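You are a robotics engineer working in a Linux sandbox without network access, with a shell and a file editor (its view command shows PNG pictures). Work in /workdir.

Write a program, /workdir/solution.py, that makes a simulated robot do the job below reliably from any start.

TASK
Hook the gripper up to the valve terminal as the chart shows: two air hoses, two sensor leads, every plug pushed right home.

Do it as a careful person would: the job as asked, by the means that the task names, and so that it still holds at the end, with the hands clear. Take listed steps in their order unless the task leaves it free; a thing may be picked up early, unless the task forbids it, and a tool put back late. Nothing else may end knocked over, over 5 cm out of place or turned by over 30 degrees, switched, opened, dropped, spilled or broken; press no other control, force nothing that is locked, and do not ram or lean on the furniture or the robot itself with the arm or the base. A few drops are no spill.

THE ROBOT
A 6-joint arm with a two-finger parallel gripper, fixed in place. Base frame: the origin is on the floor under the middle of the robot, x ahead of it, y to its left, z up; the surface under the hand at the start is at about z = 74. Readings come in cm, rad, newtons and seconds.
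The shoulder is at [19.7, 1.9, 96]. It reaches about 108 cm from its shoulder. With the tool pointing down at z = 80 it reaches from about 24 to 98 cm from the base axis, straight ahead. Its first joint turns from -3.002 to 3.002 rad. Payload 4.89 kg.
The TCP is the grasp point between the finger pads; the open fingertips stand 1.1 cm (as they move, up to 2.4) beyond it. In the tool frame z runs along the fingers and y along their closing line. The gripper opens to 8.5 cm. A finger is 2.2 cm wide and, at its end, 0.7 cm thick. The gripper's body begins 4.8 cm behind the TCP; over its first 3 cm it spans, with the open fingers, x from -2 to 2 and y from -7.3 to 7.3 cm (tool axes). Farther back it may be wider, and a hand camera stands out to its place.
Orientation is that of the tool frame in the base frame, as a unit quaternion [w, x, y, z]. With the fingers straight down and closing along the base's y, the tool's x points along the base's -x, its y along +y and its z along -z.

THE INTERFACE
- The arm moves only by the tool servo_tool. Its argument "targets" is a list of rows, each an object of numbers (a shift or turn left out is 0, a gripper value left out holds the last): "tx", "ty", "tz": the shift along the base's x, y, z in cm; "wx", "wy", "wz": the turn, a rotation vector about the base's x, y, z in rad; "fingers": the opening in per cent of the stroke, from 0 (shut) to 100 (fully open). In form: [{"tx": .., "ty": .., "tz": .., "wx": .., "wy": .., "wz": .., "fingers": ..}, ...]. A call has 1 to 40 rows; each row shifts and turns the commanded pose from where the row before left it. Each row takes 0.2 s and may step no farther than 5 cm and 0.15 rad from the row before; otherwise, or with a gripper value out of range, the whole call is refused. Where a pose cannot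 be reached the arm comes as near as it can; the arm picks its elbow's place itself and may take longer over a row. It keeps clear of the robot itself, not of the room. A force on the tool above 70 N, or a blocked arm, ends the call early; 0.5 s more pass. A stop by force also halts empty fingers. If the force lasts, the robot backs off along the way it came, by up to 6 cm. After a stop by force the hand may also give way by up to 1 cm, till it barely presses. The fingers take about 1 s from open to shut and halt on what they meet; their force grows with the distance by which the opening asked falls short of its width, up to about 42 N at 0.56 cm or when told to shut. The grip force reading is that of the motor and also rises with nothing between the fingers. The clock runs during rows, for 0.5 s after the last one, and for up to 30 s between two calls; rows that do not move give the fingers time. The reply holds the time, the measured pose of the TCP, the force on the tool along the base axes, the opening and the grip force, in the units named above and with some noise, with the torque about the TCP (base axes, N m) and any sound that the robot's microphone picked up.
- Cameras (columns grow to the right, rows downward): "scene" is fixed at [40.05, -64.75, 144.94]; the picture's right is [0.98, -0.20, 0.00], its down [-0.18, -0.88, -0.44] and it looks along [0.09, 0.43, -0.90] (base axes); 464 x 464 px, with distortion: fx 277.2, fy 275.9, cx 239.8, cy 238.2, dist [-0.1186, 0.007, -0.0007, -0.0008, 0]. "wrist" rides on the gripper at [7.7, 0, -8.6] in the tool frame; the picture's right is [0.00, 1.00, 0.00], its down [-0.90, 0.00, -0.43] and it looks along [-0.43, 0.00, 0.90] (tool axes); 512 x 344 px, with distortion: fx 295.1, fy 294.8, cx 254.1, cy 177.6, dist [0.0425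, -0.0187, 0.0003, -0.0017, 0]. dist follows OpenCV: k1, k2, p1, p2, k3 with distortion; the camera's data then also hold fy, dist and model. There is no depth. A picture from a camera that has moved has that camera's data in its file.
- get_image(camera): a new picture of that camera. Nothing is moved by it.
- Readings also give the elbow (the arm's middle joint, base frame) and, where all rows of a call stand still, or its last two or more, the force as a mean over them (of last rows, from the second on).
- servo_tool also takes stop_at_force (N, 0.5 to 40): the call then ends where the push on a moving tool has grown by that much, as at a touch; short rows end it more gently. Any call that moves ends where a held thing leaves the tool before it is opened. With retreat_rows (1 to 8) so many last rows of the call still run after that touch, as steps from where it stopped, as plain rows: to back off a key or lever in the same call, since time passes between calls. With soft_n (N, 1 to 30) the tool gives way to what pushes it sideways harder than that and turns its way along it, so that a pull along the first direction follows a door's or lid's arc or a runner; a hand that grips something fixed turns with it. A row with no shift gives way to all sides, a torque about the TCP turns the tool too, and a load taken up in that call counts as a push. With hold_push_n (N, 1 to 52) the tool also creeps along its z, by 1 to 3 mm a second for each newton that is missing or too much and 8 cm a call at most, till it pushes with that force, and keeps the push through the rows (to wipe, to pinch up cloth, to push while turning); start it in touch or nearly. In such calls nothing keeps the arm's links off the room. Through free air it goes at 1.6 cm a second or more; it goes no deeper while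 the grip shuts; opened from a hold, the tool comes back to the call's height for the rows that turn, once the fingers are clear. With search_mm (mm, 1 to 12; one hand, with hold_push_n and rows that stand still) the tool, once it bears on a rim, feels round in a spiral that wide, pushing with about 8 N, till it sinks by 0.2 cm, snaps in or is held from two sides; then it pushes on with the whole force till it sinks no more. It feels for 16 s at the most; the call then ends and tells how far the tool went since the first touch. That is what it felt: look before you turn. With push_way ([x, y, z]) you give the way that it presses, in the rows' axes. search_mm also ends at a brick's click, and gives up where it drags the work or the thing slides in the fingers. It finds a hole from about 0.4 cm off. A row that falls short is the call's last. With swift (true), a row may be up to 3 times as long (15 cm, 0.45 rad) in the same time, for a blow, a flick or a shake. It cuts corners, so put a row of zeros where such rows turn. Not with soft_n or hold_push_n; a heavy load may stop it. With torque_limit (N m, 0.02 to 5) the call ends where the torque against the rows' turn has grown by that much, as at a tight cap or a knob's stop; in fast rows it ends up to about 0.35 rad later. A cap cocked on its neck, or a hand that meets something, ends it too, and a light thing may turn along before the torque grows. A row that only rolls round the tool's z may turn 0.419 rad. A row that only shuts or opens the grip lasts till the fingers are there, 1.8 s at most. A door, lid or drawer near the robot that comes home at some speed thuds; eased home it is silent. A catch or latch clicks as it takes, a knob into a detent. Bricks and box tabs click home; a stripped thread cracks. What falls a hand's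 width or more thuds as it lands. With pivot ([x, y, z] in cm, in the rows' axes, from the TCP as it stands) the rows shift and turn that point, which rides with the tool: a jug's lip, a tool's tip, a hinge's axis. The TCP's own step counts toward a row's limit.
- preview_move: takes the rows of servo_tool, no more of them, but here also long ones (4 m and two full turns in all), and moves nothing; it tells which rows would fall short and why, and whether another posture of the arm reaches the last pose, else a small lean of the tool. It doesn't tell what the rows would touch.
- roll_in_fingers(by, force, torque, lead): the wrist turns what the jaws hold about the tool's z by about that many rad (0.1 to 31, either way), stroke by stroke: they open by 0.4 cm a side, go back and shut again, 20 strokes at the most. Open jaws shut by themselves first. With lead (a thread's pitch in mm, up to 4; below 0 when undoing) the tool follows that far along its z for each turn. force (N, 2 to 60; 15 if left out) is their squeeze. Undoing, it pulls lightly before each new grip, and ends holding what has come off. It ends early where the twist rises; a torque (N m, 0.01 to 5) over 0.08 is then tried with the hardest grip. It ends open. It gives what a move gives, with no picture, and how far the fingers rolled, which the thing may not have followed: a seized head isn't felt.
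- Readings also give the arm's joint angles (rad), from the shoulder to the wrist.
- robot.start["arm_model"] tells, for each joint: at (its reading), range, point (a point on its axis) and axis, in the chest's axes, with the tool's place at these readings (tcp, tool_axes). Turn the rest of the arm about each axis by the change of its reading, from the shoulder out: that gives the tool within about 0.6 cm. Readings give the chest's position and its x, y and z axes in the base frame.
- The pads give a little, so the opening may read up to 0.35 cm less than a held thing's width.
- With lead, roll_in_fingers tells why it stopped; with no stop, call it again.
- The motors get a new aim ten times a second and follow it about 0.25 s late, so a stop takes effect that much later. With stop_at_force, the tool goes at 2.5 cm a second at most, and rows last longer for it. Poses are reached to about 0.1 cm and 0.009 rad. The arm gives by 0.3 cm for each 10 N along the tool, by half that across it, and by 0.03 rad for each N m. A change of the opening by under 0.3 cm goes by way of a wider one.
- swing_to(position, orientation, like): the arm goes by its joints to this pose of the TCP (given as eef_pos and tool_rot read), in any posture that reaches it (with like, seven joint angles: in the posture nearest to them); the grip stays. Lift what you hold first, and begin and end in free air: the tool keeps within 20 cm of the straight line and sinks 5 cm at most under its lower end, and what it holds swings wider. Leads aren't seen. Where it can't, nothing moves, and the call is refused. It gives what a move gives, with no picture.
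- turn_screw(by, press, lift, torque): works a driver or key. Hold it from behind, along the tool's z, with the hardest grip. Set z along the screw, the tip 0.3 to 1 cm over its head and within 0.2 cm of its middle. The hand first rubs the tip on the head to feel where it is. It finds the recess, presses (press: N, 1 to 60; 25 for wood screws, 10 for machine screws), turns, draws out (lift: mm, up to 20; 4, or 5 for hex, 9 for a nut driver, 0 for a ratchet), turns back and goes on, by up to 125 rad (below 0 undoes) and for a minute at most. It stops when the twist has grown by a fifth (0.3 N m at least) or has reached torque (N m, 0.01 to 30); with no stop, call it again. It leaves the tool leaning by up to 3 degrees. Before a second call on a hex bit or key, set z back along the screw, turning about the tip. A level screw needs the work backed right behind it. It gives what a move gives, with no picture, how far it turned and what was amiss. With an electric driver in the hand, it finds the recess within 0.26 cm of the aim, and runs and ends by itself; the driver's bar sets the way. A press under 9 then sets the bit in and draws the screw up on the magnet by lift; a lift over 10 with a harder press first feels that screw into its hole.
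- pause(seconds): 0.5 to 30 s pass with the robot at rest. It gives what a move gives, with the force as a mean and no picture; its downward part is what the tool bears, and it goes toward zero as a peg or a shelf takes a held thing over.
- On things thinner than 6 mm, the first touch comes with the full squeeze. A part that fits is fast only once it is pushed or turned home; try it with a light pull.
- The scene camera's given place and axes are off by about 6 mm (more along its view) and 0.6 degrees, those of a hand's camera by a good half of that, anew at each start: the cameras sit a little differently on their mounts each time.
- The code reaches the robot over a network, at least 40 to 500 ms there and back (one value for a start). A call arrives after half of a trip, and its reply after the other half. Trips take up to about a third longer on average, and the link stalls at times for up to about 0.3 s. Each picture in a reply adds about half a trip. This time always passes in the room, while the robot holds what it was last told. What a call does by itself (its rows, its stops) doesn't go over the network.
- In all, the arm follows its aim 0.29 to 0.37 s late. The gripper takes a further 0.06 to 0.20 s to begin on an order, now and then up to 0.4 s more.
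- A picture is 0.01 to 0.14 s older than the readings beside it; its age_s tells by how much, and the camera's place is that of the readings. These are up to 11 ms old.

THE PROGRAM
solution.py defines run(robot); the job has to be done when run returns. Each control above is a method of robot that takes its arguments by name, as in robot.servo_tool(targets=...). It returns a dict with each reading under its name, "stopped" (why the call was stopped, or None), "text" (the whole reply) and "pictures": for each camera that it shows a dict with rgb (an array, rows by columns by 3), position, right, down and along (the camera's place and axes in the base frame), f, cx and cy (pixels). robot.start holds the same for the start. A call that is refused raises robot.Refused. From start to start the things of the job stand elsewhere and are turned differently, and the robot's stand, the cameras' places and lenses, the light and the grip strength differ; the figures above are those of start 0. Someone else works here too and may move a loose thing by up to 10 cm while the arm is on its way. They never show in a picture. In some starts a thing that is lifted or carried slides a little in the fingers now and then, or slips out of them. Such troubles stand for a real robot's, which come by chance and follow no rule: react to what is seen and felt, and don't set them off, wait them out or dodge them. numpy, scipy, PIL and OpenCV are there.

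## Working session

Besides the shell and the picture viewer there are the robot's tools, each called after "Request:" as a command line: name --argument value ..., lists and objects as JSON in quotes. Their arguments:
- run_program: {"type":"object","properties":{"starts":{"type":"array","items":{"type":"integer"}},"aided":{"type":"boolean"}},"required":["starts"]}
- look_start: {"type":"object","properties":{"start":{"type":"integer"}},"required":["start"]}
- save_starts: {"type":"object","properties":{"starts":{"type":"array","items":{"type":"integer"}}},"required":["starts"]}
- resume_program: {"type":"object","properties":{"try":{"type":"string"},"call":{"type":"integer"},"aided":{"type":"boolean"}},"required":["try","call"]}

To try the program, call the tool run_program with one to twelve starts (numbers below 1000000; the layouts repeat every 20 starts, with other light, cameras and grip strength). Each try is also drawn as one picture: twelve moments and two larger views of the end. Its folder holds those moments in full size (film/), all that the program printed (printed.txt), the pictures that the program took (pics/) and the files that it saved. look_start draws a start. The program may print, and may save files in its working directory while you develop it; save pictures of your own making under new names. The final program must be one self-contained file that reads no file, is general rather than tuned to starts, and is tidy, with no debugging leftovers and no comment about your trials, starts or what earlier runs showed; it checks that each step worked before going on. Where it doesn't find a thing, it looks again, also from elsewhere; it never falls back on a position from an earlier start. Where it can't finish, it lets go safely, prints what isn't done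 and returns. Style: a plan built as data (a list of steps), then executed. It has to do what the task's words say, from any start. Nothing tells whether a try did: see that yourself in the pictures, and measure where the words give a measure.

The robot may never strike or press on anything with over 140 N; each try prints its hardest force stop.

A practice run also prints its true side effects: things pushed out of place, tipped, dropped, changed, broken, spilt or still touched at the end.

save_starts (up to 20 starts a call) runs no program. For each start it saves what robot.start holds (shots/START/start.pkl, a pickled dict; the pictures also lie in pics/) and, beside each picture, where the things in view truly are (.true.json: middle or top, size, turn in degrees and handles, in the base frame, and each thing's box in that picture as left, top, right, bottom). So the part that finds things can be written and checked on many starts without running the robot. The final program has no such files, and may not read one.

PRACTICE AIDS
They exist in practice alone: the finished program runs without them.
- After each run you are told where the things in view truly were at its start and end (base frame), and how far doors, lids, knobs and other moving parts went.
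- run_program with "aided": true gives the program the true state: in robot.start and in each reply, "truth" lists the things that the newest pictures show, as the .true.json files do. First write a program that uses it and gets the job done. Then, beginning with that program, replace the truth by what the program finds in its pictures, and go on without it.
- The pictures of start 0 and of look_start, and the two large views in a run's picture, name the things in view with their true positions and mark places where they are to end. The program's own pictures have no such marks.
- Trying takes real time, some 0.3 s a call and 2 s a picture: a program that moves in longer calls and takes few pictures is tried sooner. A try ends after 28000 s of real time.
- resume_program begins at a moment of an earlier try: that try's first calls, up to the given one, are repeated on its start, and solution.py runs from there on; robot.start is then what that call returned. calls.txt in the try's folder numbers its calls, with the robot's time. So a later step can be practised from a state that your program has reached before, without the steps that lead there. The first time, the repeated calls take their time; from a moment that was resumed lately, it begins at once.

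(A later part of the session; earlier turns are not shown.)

Request:
run_program --starts '[45,36,37,38,39,21,22,24,26,43,48,54]'

```text
start 45: the program ran to its end; ended at 634 s after 309 calls; force stops 0; side effects: none; picture: runs/018_start45/film.png
truly, at the start (base frame, cm): yellow sensor lead middle [91.9, -9.0, 74.3]; blue air hose middle [71.8, -12.0, 74.3]; blue plug middle [82.6, -17.2, 74.7], turned -127.0 degrees; blue plug middle [79.7, -21.0, 74.7], turned -127.0 degrees; red air hose middle [38.5, -33.8, 74.3]; red plug middle [48.0, -41.0, 74.7], turned -138.0 degrees; red plug middle [44.4, -44.1, 74.7], turned -138.0 degrees; green sensor lead middle [36.9, -58.0, 74.3]; green plug middle [48.7, -65.4, 74.6], turned -132.0 degrees; green plug middle [45.5, -69.0, 74.6], turned -132.0 degrees
truly, at the end (base frame, cm): yellow sensor lead middle [58.9, -28.4, 76.3]; yellow plug middle [77.0, -26.6, 78.5], turned -134.0 degrees; yellow plug middle [57.4, -46.2, 78.5], turned -135.0 degrees; blue air hose middle [58.0, -30.1, 76.9]; blue plug middle [71.9, -31.7, 78.5], turned -135.0 degrees; blue plug middle [59.9, -43.7, 78.5], turned -136.0 degrees; red air hose middle [58.2, -29.4, 76.5]; red plug middle [69.4, -34.2, 78.5], turned -135.0 degrees; red plug middle [62.5, -41.1, 78.5], turned -135.0 degrees; green sensor lead middle [56.8, -31.3, 76.9]; green plug middle [74.5, -29.1, 78.5], turned -135.0 degrees; green plug middle [54.9, -48.8, 78.5], turned -135.0 degrees; hook-up chart middle [92.0, -55.7, 92.8], turned -133.0 degrees
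All eight plugs are home.

start 36: the program ran to its end; ended at 1114 s after 584 calls; force stops 0; side effects: none; picture: runs/018_start36/film.png
truly, at the start (base frame, cm): yellow sensor lead middle [83.6, -1.3, 74.3]; blue air hose middle [68.5, -8.7, 74.3]; blue plug middle [79.7, -13.1, 74.7], turned -123.0 degrees; blue plug middle [77.1, -17.1, 74.7], turned -123.0 degrees; red air hose middle [38.7, -31.4, 74.3]; green sensor lead middle [34.2, -56.0, 74.3]
truly, at the end (base frame, cm): yellow sensor lead middle [53.4, -22.9, 78.8]; yellow plug middle [50.3, -39.1, 78.5], turned -135.0 degrees; yellow plug middle [70.0, -19.5, 78.5], turned 46.0 degrees; blue air hose middle [51.0, -23.0, 76.8]; blue plug middle [64.9, -24.6, 78.5], turned -134.0 degrees; blue plug middle [52.9, -36.6, 78.5], turned -136.0 degrees; red air hose middle [51.2, -22.3, 76.4]; red plug middle [62.3, -27.2, 78.5], turned -135.0 degrees; red plug middle [55.4, -34.1, 78.5], turned -135.0 degrees; green sensor lead middle [50.9, -27.3, 76.0]; green plug middle [46.6, -48.8, 74.6], turned -1.0 degrees; green plug middle [67.4, -22.1, 78.5], turned -136.0 degrees; hook-up chart middle [80.7, -45.0, 92.8], turned -127.0 degrees
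nd cannot get at the green plug or its cable
trying again: the hand cannot get at the green plug or its cable
trying again: the hand cannot get at the green plug or its cable
trying again: the hand cannot get at the green plug or its cable
trying again: the hand cannot get at the green plug or its cable
trying again: the hand cannot get at the green plug or its cable
trying again: the hand cannot get at the green plug or its cable
trying again: the hand cannot get at the green plug or its cable
trying again: the hand cannot get at the green plug or its cable
trying again: the hand cannot get at the green plug or its cable
trying again: the hand cannot get at the green plug or its cable
trying again: the hand cannot get at the green plug or its cable
trying again: the hand cannot get at the green plug or its cable
trying again: the hand cannot get at the green plug or its cable
trying again: the hand cannot get at the green plug or its cable
trying again: the hand cannot get at the green plug or its cable
trying again: the hand cannot get at the green plug or its cable
connect green: the green lead would not go in
trying again: the hand cannot get at the green plug or its cable
trying again: the hand cannot get at the green plug or its cable
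trying again: the hand cannot get at the green plug or its cable
trying again: the hand cannot get at the green plug or its cable
trying again: the hand cannot get at the green plug or its cable
trying again: the hand cannot get at the green plug or its cable
trying again: the hand cannot get at the green plug or its cable
trying again: the hand cannot get at the green plug or its cable
trying again: the hand cannot get at the green plug or its cable
trying again: the hand cannot get at the green plug or its cable
trying again: the hand cannot get at the green plug or its cable
trying again: the hand cannot get at the green plug or its cable
trying again: the hand cannot get at the green plug or its cable
trying again: the hand cannot get at the green plug or its cable
trying again: the hand cannot get at the green plug or its cable
trying again: the hand cannot get at the green plug or its cable
trying again: the hand cannot get at the green plug or its cable
trying again: the hand cannot get at the green plug or its cable
trying again: the hand cannot get at the green plug or its cable
trying again: the hand cannot get at the green plug or its cable
inspect: the green lead would not go in
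Not done: green plug in IN 2

start 37: the program ran to its end; ended at 840 s after 546 calls; force stops 0; side effects: none; picture: runs/018_start37/film.png
truly, at the start (base frame, cm): yellow sensor lead middle [90.5, -8.2, 74.3]; yellow plug middle [95.8, -21.1, 74.6], turned -168.0 degrees; yellow plug middle [91.2, -22.2, 74.6], turned -168.0 degrees; blue air hose middle [70.0, -18.0, 74.3]; blue plug middle [76.7, -27.9, 74.7], turned -157.0 degrees; blue plug middle [72.2, -29.8, 74.7], turned -157.0 degrees; red air hose middle [44.9, -47.3, 74.3]; red plug middle [51.4, -57.4, 74.7], turned -158.0 degrees; red plug middle [47.0, -59.1, 74.7], turned -158.0 degrees; green sensor lead middle [40.8, -73.3, 74.3]; green plug middle [54.8, -73.5, 74.6], turned -101.0 degrees; green plug middle [53.8, -78.3, 74.6], turned -101.0 degrees
truly, at the end (base frame, cm): yellow sensor lead middle [64.8, -34.4, 78.4]; yellow plug middle [80.6, -30.1, 78.5], turned 44.0 degrees; yellow plug middle [60.9, -49.8, 78.5], turned -135.0 degrees; blue air hose middle [61.7, -33.5, 76.8]; blue plug middle [75.5, -35.2, 78.5], turned -134.0 degrees; blue plug middle [63.5, -47.2, 78.5], turned -136.0 degrees; red air hose middle [62.2, -32.7, 76.5]; red plug middle [72.9, -37.7, 78.5], turned -135.0 degrees; red plug middle [66.0, -44.7, 78.5], turned -135.0 degrees; green sensor lead middle [61.0, -37.7, 76.7]; green plug middle [53.4, -57.0, 74.6], turned -15.0 degrees; green plug middle [78.0, -32.7, 78.5], turned -134.0 degrees; hook-up chart middle [97.3, -57.5, 92.8], turned -129.0 degrees
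nd cannot get at the green plug or its cable
trying again: the hand cannot get at the green plug or its cable
trying again: the hand cannot get at the green plug or its cable
trying again: the hand cannot get at the green plug or its cable
trying again: the hand cannot get at the green plug or its cable
trying again: the hand cannot get at the green plug or its cable
trying again: the hand cannot get at the green plug or its cable
trying again: the hand cannot get at the green plug or its cable
trying again: the hand cannot get at the green plug or its cable
trying again: the hand cannot get at the green plug or its cable
trying again: the hand cannot get at the green plug or its cable
trying again: the hand cannot get at the green plug or its cable
trying again: the hand cannot get at the green plug or its cable
trying again: the hand cannot get at the green plug or its cable
trying again: the hand cannot get at the green plug or its cable
trying again: the hand cannot get at the green plug or its cable
trying again: the hand cannot get at the green plug or its cable
connect green: the green lead would not go in
trying again: the hand cannot get at the green plug or its cable
trying again: the hand cannot get at the green plug or its cable
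trying again: the hand cannot get at the green plug or its cable
trying again: the hand cannot get at the green plug or its cable
trying again: the hand cannot get at the green plug or its cable
trying again: the hand cannot get at the green plug or its cable
trying again: the hand cannot get at the green plug or its cable
trying again: the hand cannot get at the green plug or its cable
trying again: the hand cannot get at the green plug or its cable
trying again: the hand cannot get at the green plug or its cable
trying again: the hand cannot get at the green plug or its cable
trying again: the hand cannot get at the green plug or its cable
trying again: the hand cannot get at the green plug or its cable
trying again: the hand cannot get at the green plug or its cable
trying again: the hand cannot get at the green plug or its cable
trying again: the hand cannot get at the green plug or its cable
trying again: the hand cannot get at the green plug or its cable
trying again: the hand cannot get at the green plug or its cable
trying again: the hand cannot get at the green plug or its cable
trying again: the hand cannot get at the green plug or its cable
inspect: the green lead would not go in
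Not done: green plug in IN 2

start 38: the program ran to its end; ended at 588 s after 318 calls; force stops 0; side effects: none; picture: runs/018_start38/film.png
truly, at the start (base frame, cm): yellow sensor lead middle [61.1, 2.5, 74.2]; yellow plug middle [74.8, -0.5, 74.6], turned -112.0 degrees; yellow plug middle [73.0, -5.0, 74.6], turned -112.0 degrees; blue air hose middle [52.8, -5.2, 74.3]; blue plug middle [64.8, -5.0, 74.7], turned -100.0 degrees; blue plug middle [63.9, -9.7, 74.7], turned -100.0 degrees; red air hose middle [29.3, -45.3, 74.3]; red plug middle [39.6, -50.9, 74.7], turned -128.0 degrees; red plug middle [37.0, -54.8, 74.7], turned -131.0 degrees; green sensor lead middle [19.7, -46.7, 74.3]; green plug middle [29.7, -56.2, 74.6], turned -138.0 degrees; green plug middle [26.4, -59.0, 74.6], turned -142.0 degrees
truly, at the end (base frame, cm): yellow sensor lead middle [48.4, -24.9, 76.3]; yellow plug middle [66.4, -23.1, 78.5], turned -135.0 degrees; yellow plug middle [46.8, -42.7, 78.5], turned -135.0 degrees; blue air hose middle [47.5, -26.6, 76.9]; blue plug middle [61.3, -28.1, 78.5], turned -135.0 degrees; blue plug middle [49.3, -40.1, 78.5], turned -136.0 degrees; red air hose middle [47.9, -25.7, 76.4]; red plug middle [58.8, -30.7, 78.5], turned -135.0 degrees; red plug middle [51.9, -37.6, 78.5], turned -135.0 degrees; green sensor lead middle [46.1, -27.0, 76.6]; green plug middle [63.9, -25.6, 78.5], turned -134.0 degrees; green plug middle [44.3, -45.2, 78.5], turned -136.0 degrees; hook-up chart middle [81.8, -51.2, 92.8], turned -128.0 degrees
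trying again: the plug slipped out of the fingers
All eight plugs are home.

start 39: the program ran to its end; ended at 1978 s after 1043 calls; force stops 0; side effects: none; picture: runs/018_start39/film.png
truly, at the start (base frame, cm): yellow sensor lead middle [67.7, -10.8, 74.3]; yellow plug middle [79.7, -17.9, 74.6], turned -131.0 degrees; yellow plug middle [76.6, -21.6, 74.6], turned -131.0 degrees; blue air hose middle [52.6, -15.0, 74.3]; blue plug middle [60.6, -24.0, 74.7], turned -150.0 degrees; blue plug middle [56.4, -26.4, 74.7], turned -150.0 degrees; red air hose middle [28.6, -29.4, 74.3]; red plug middle [34.1, -40.0, 74.7], turned -164.0 degrees; red plug middle [29.5, -41.3, 74.7], turned -164.0 degrees; green sensor lead middle [10.0, -57.3, 74.3]; green plug middle [23.9, -58.8, 74.6], turned -106.0 degrees; green plug middle [22.6, -63.4, 74.6], turned -106.0 degrees
truly, at the end (base frame, cm): yellow sensor lead middle [44.8, -28.4, 76.3]; yellow plug middle [43.3, -46.2, 78.5], turned -135.0 degrees; green sensor lead middle [8.1, -53.6, 74.2]; green plug middle [20.9, -53.7, 74.7], turned -164.0 degrees; green plug middle [18.8, -62.0, 74.8], turned -105.0 degrees; t-nut middle [-5.0, -71.4, 75.4], turned -49.0 degrees; knurled screw middle [1.8, -80.3, 76.5], turned -135.0 degrees; knurled screw middle [-1.8, -83.8, 76.5], turned -135.0 degrees
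plug or its cable caught on something
trying again: the plug or its cable caught on something
putting the plug down here: the plug or its cable caught on something
trying again: the green plug did not lie flat, so it is laid down and taken anew
putting the plug down here: the plug or its cable caught on something
trying again: the plug or its cable caught on something
putting the plug down here: the plug slipped out of the fingers
trying again: the plug or its cable caught on something
putting the plug down here: the plug or its cable caught on something
trying again: the plug or its cable caught on something
putting the plug down here: the plug or its cable caught on something
trying again: the plug or its cable caught on something
trying again: the green lead would not come further
putting the plug down here: the plug or its cable caught on something
trying again: the plug or its cable caught on something
putting the plug down here: the plug or its cable caught on something
trying again: the plug or its cable caught on something
connect green: the green lead would not go in
putting the plug down here: the plug or its cable caught on something
trying again: the plug or its cable caught on something
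putting the plug down here: the plug slipped out of the fingers
trying again: the plug or its cable caught on something
putting the plug down here: the plug slipped out of the fingers
trying again: the plug or its cable caught on something
putting the plug down here: the plug or its cable caught on something
trying again: the plug or its cable caught on something
putting the plug down here: the plug or its cable caught on something
trying again: the plug or its cable caught on something
trying again: the plug slipped out of the fingers
putting the plug down here: the plug or its cable caught on something
trying again: the plug or its cable caught on something
trying again: the plug slipped out of the fingers
trying again: the plug or its cable caught on something
trying again: the plug or its cable caught on something
putting the plug down here: the plug or its cable caught on something
trying again: the plug or its cable caught on something
putting the plug down here: the plug or its cable caught on something
trying again: the plug or its cable caught on something
trying again: the plug or its cable caught on something
trying again: the plug or its cable caught on something
inspect: the green lead would not go in
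Not done: green plug in S2, green plug in IN 2

start 21: the program ran to its end; ended at 652 s after 337 calls; force stops 0; side effects: none; picture: runs/018_start21/film.png
truly, at the start (base frame, cm): yellow sensor lead middle [88.6, -0.6, 74.3]; yellow plug middle [94.9, -13.1, 74.6], turned -163.0 degrees; yellow plug middle [90.3, -14.5, 74.6], turned -163.0 degrees; blue air hose middle [71.6, -5.0, 74.3]; blue plug middle [79.4, -14.2, 74.7], turned -151.0 degrees; red air hose middle [39.6, -51.0, 74.3]; red plug middle [49.2, -56.7, 74.7], turned -119.0 degrees; red plug middle [46.9, -60.9, 74.7], turned -119.0 degrees; green sensor lead middle [20.4, -43.0, 74.3]; green plug middle [33.4, -48.3, 74.6], turned -122.0 degrees; green plug middle [30.8, -52.4, 74.6], turned -122.0 degrees; t-nut middle [2.1, -64.3, 75.4], turned -49.0 degrees; knurled screw middle [8.8, -73.2, 76.5], turned -135.0 degrees
truly, at the end (base frame, cm): yellow sensor lead middle [55.5, -24.2, 77.6]; yellow plug middle [70.0, -19.5, 78.5], turned -135.0 degrees; yellow plug middle [50.3, -39.2, 78.5], turned -135.0 degrees; blue air hose middle [51.1, -23.0, 76.7]; blue plug middle [64.9, -24.6, 78.5], turned -135.0 degrees; blue plug middle [52.9, -36.6, 78.5], turned -136.0 degrees; red air hose middle [53.0, -21.3, 76.4]; red plug middle [62.3, -27.1, 78.5], turned -135.0 degrees; red plug middle [55.4, -34.1, 78.5], turned -136.0 degrees; green sensor lead middle [49.8, -23.4, 76.2]; green plug middle [67.5, -22.0, 78.5], turned -135.0 degrees; green plug middle [47.8, -41.7, 78.5], turned -135.0 degrees; hook-up chart middle [86.9, -42.9, 92.8], turned -144.0 degrees
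All eight plugs are home.

start 22: the program ran to its end; ended at 641 s after 280 calls; force stops 0; side effects: none; picture: runs/018_start22/film.png
truly, at the start (base frame, cm): yellow sensor lead middle [69.2, -1.6, 74.3]; yellow plug middle [79.8, -6.9, 74.6], turned -97.0 degrees; yellow plug middle [79.2, -11.6, 74.6], turned -97.0 degrees; blue air hose middle [53.1, -1.7, 74.2]; blue plug middle [63.9, -6.9, 74.7], turned -127.0 degrees; blue plug middle [61.0, -10.8, 74.7], turned -127.0 degrees; red air hose middle [31.2, -31.7, 74.5]; red plug middle [43.0, -34.2, 74.7], turned -112.0 degrees; red plug middle [40.9, -38.6, 74.7], turned -114.0 degrees; green sensor lead middle [30.8, -41.2, 74.3]; green plug middle [41.7, -49.9, 74.6], turned -138.0 degrees; green plug middle [38.1, -53.1, 74.6], turned -138.0 degrees
truly, at the end (base frame, cm): yellow sensor lead middle [53.0, -20.9, 76.7]; yellow plug middle [70.0, -19.5, 78.5], turned -134.0 degrees; yellow plug middle [50.3, -39.2, 78.6], turned -134.0 degrees; blue air hose middle [51.1, -23.0, 76.8]; blue plug middle [64.9, -24.6, 78.5], turned -135.0 degrees; blue plug middle [52.9, -36.6, 78.5], turned -136.0 degrees; red air hose middle [51.0, -22.5, 76.4]; red plug middle [62.3, -27.2, 78.5], turned -135.0 degrees; red plug middle [55.4, -34.1, 78.5], turned -135.0 degrees; green sensor lead middle [49.5, -23.6, 76.7]; green plug middle [67.4, -22.1, 78.5], turned -135.0 degrees; green plug middle [47.8, -41.7, 78.5], turned -135.0 degrees; hook-up chart middle [85.4, -43.6, 92.8], turned -124.0 degrees
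All eight plugs are home.

start 24: the program ran to its end; ended at 658 s after 301 calls; force stops 0; side effects: none; picture: runs/018_start24/film.png
truly, at the start (base frame, cm): yellow sensor lead middle [79.5, -16.2, 74.3]; yellow plug middle [89.1, -24.2, 74.6], turned -118.0 degrees; yellow plug middle [86.9, -28.5, 74.6], turned -118.0 degrees; blue air hose middle [58.3, -8.2, 74.3]; blue plug middle [70.2, -7.7, 74.7], turned -99.0 degrees; blue plug middle [69.5, -12.4, 74.7], turned -99.0 degrees; red air hose middle [27.8, -39.2, 74.3]; red plug middle [39.7, -40.4, 74.7], turned -107.0 degrees; red plug middle [38.3, -45.0, 74.7], turned -107.0 degrees; green sensor lead middle [28.9, -54.8, 74.3]; green plug middle [42.4, -58.6, 74.6], turned -116.0 degrees; green plug middle [40.3, -63.0, 74.6], turned -116.0 degrees
truly, at the end (base frame, cm): yellow sensor lead middle [52.6, -20.7, 76.7]; yellow plug middle [70.0, -19.5, 78.5], turned -135.0 degrees; yellow plug middle [50.3, -39.2, 78.5], turned -135.0 degrees; blue air hose middle [50.9, -23.1, 76.9]; blue plug middle [64.9, -24.6, 78.5], turned -135.0 degrees; blue plug middle [52.9, -36.6, 78.5], turned -136.0 degrees; red air hose middle [51.0, -22.5, 76.5]; red plug middle [62.3, -27.1, 78.5], turned -135.0 degrees; red plug middle [55.4, -34.1, 78.5], turned -135.0 degrees; green sensor lead middle [50.1, -24.9, 78.3]; green plug middle [47.8, -41.7, 78.5], turned 43.0 degrees; green plug middle [67.4, -22.1, 78.5], turned -135.0 degrees; hook-up chart middle [76.4, -54.1, 92.8], turned -130.0 degrees
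trying again: the plug slipped out of the fingers
All eight plugs are home.

start 26: the program ran to its end; ended at 700 s after 348 calls; force stops 0; side effects: none; picture: runs/018_start26/film.png
truly, at the start (base frame, cm): yellow sensor lead middle [76.3, -21.9, 74.3]; yellow plug middle [88.4, -28.9, 74.6], turned -130.0 degrees; blue air hose middle [61.8, -25.6, 74.3]; blue plug middle [73.7, -27.2, 74.7], turned -109.0 degrees; blue plug middle [72.1, -31.8, 74.7], turned -109.0 degrees; red air hose middle [43.4, -59.9, 74.6]; red plug middle [53.9, -65.5, 74.7], turned -131.0 degrees; red plug middle [50.7, -69.6, 74.7], turned -132.0 degrees; green sensor lead middle [44.3, -66.7, 74.3]; green plug middle [48.8, -80.0, 74.6], turned -171.0 degrees; green plug middle [44.1, -80.7, 74.6], turned -171.0 degrees; t-nut middle [9.2, -78.5, 75.4], turned -49.0 degrees; knurled screw middle [15.9, -87.3, 76.5], turned -135.0 degrees; t-nut middle [4.2, -83.4, 75.4], turned -45.0 degrees
truly, at the end (base frame, cm): yellow sensor lead middle [58.9, -35.5, 76.3]; yellow plug middle [77.0, -33.7, 78.5], turned -134.0 degrees; yellow plug middle [57.4, -53.3, 78.5], turned -136.0 degrees; blue air hose middle [57.8, -37.4, 77.0]; blue plug middle [71.9, -38.7, 78.5], turned -134.0 degrees; blue plug middle [60.0, -50.7, 78.5], turned -136.0 degrees; red air hose middle [58.2, -36.5, 76.5]; red plug middle [69.4, -41.3, 78.5], turned -135.0 degrees; red plug middle [62.5, -48.2, 78.5], turned -135.0 degrees; green sensor lead middle [57.0, -38.0, 77.0]; green plug middle [74.5, -36.2, 78.5], turned -135.0 degrees; green plug middle [54.9, -55.8, 78.5], turned -136.0 degrees; hook-up chart middle [87.6, -63.0, 92.8], turned -126.0 degrees
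All eight plugs are home.

start 43: the program ran to its end; ended at 921 s after 475 calls; force stops 0; side effects: none; picture: runs/018_start43/film.png
truly, at the start (base frame, cm): yellow sensor lead middle [68.2, -1.9, 74.3]; yellow plug middle [77.7, -12.1, 74.6], turned -147.0 degrees; yellow plug middle [73.7, -14.8, 74.7], turned -147.0 degrees; blue air hose middle [69.0, -10.7, 74.4]; blue plug middle [73.6, -21.8, 74.7], turned -167.0 degrees; blue plug middle [68.9, -22.8, 74.7], turned -171.0 degrees; red air hose middle [25.2, -39.0, 74.4]; red plug middle [32.9, -48.1, 74.7], turned -151.0 degrees; red plug middle [28.7, -50.4, 74.7], turned -152.0 degrees; green sensor lead middle [25.7, -48.6, 74.3]; green plug middle [37.4, -56.3, 74.6], turned -133.0 degrees; green plug middle [34.1, -59.8, 74.6], turned -133.0 degrees; hook-up chart middle [77.6, -53.3, 92.8], turned -145.0 degrees
truly, at the end (base frame, cm): yellow sensor lead middle [45.7, -29.3, 77.2]; yellow plug middle [62.9, -26.6, 78.5], turned 43.0 degrees; yellow plug middle [43.3, -46.2, 78.5], turned 44.0 degrees; blue air hose middle [45.0, -30.9, 77.9]; blue plug middle [45.8, -43.6, 78.5], turned -136.0 degrees; blue plug middle [57.8, -31.7, 78.5], turned -134.0 degrees; red air hose middle [43.8, -29.6, 76.4]; red plug middle [55.3, -34.2, 78.5], turned -135.0 degrees; red plug middle [48.3, -41.1, 78.5], turned -135.0 degrees; green sensor lead middle [42.8, -30.3, 76.6]; green plug middle [60.4, -29.1, 78.5], turned -135.0 degrees; green plug middle [40.7, -48.8, 78.5], turned -135.0 degrees; hook-up chart middle [77.6, -53.3, 92.8], turned -145.0 degrees
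trying again: the blue plug did not lie flat, so it is laid down and taken anew
trying again: the blue plug did not lie flat, so it is laid down and taken anew
trying again: the blue plug did not lie flat, so it is laid down and taken anew
trying again: the blue plug did not lie flat, so it is laid down and taken anew
trying again: the blue plug did not lie flat, so it is laid down and taken anew
All eight plugs are home.

start 48: the program ran to its end; ended at 671 s after 348 calls; force stops 0; side effects: none; picture: runs/018_start48/film.png
truly, at the start (base frame, cm): yellow sensor lead middle [82.7, -12.1, 74.3]; yellow plug middle [91.3, -23.1, 74.6], turned -152.0 degrees; yellow plug middle [87.1, -25.4, 74.6], turned -152.0 degrees; blue air hose middle [72.6, -28.4, 74.3]; blue plug middle [84.4, -30.9, 74.7], turned -113.0 degrees; blue plug middle [82.5, -35.3, 74.7], turned -113.0 degrees; red air hose middle [33.0, -44.5, 74.3]; red plug middle [44.2, -48.7, 74.7], turned -122.0 degrees; red plug middle [41.6, -52.8, 74.7], turned -122.0 degrees; green sensor lead middle [45.6, -65.1, 74.3]; green plug middle [50.4, -78.2, 74.6], turned -170.0 degrees; green plug middle [45.7, -79.1, 74.6], turned -170.0 degrees
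truly, at the end (base frame, cm): yellow sensor lead middle [56.3, -39.1, 77.3]; yellow plug middle [53.8, -56.8, 78.5], turned -135.0 degrees; yellow plug middle [73.5, -37.2, 78.5], turned 45.0 degrees; blue air hose middle [54.3, -40.9, 77.0]; blue plug middle [68.4, -42.3, 78.6], turned -135.0 degrees; blue plug middle [56.4, -54.3, 78.5], turned -136.0 degrees; red air hose middle [54.4, -40.2, 76.5]; red plug middle [65.9, -44.8, 78.5], turned -135.0 degrees; red plug middle [58.9, -51.7, 78.5], turned -135.0 degrees; green sensor lead middle [53.3, -40.9, 76.6]; green plug middle [71.0, -39.7, 78.5], turned -135.0 degrees; green plug middle [51.3, -59.4, 78.5], turned -135.0 degrees; hook-up chart middle [85.2, -59.9, 92.8], turned -133.0 degrees
All eight plugs are home.

start 54: the program ran to its end; ended at 687 s after 343 calls; force stops 0; side effects: none; picture: runs/018_start54/film.png
truly, at the start (base frame, cm): yellow sensor lead middle [92.3, -12.2, 74.3]; blue air hose middle [79.7, -14.3, 74.3]; blue plug middle [89.4, -21.4, 74.7], turned -138.0 degrees; blue plug middle [85.9, -24.7, 74.7], turned -138.0 degrees; red air hose middle [40.2, -41.8, 74.3]; red plug middle [51.7, -45.3, 74.7], turned -119.0 degrees; red plug middle [49.4, -49.5, 74.7], turned -119.0 degrees; green sensor lead middle [37.1, -66.9, 74.3]; green plug middle [51.0, -68.0, 74.6], turned -104.0 degrees; green plug middle [49.8, -72.6, 74.6], turned -104.0 degrees
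truly, at the end (base frame, cm): yellow sensor lead middle [58.9, -28.4, 76.3]; yellow plug middle [77.0, -26.6, 78.5], turned -134.0 degrees; yellow plug middle [57.4, -46.2, 78.5], turned -135.0 degrees; blue air hose middle [58.1, -30.0, 76.9]; blue plug middle [71.9, -31.7, 78.5], turned -134.0 degrees; blue plug middle [59.9, -43.6, 78.5], turned -136.0 degrees; red air hose middle [58.2, -29.4, 76.5]; red plug middle [69.4, -34.2, 78.5], turned -135.0 degrees; red plug middle [62.5, -41.1, 78.5], turned -135.0 degrees; green sensor lead middle [59.1, -33.5, 77.6]; green plug middle [74.5, -29.1, 78.5], turned -135.0 degrees; green plug middle [54.9, -48.8, 78.5], turned -134.0 degrees; hook-up chart middle [90.6, -49.6, 92.8], turned -123.0 degrees
All eight plugs are home.
```

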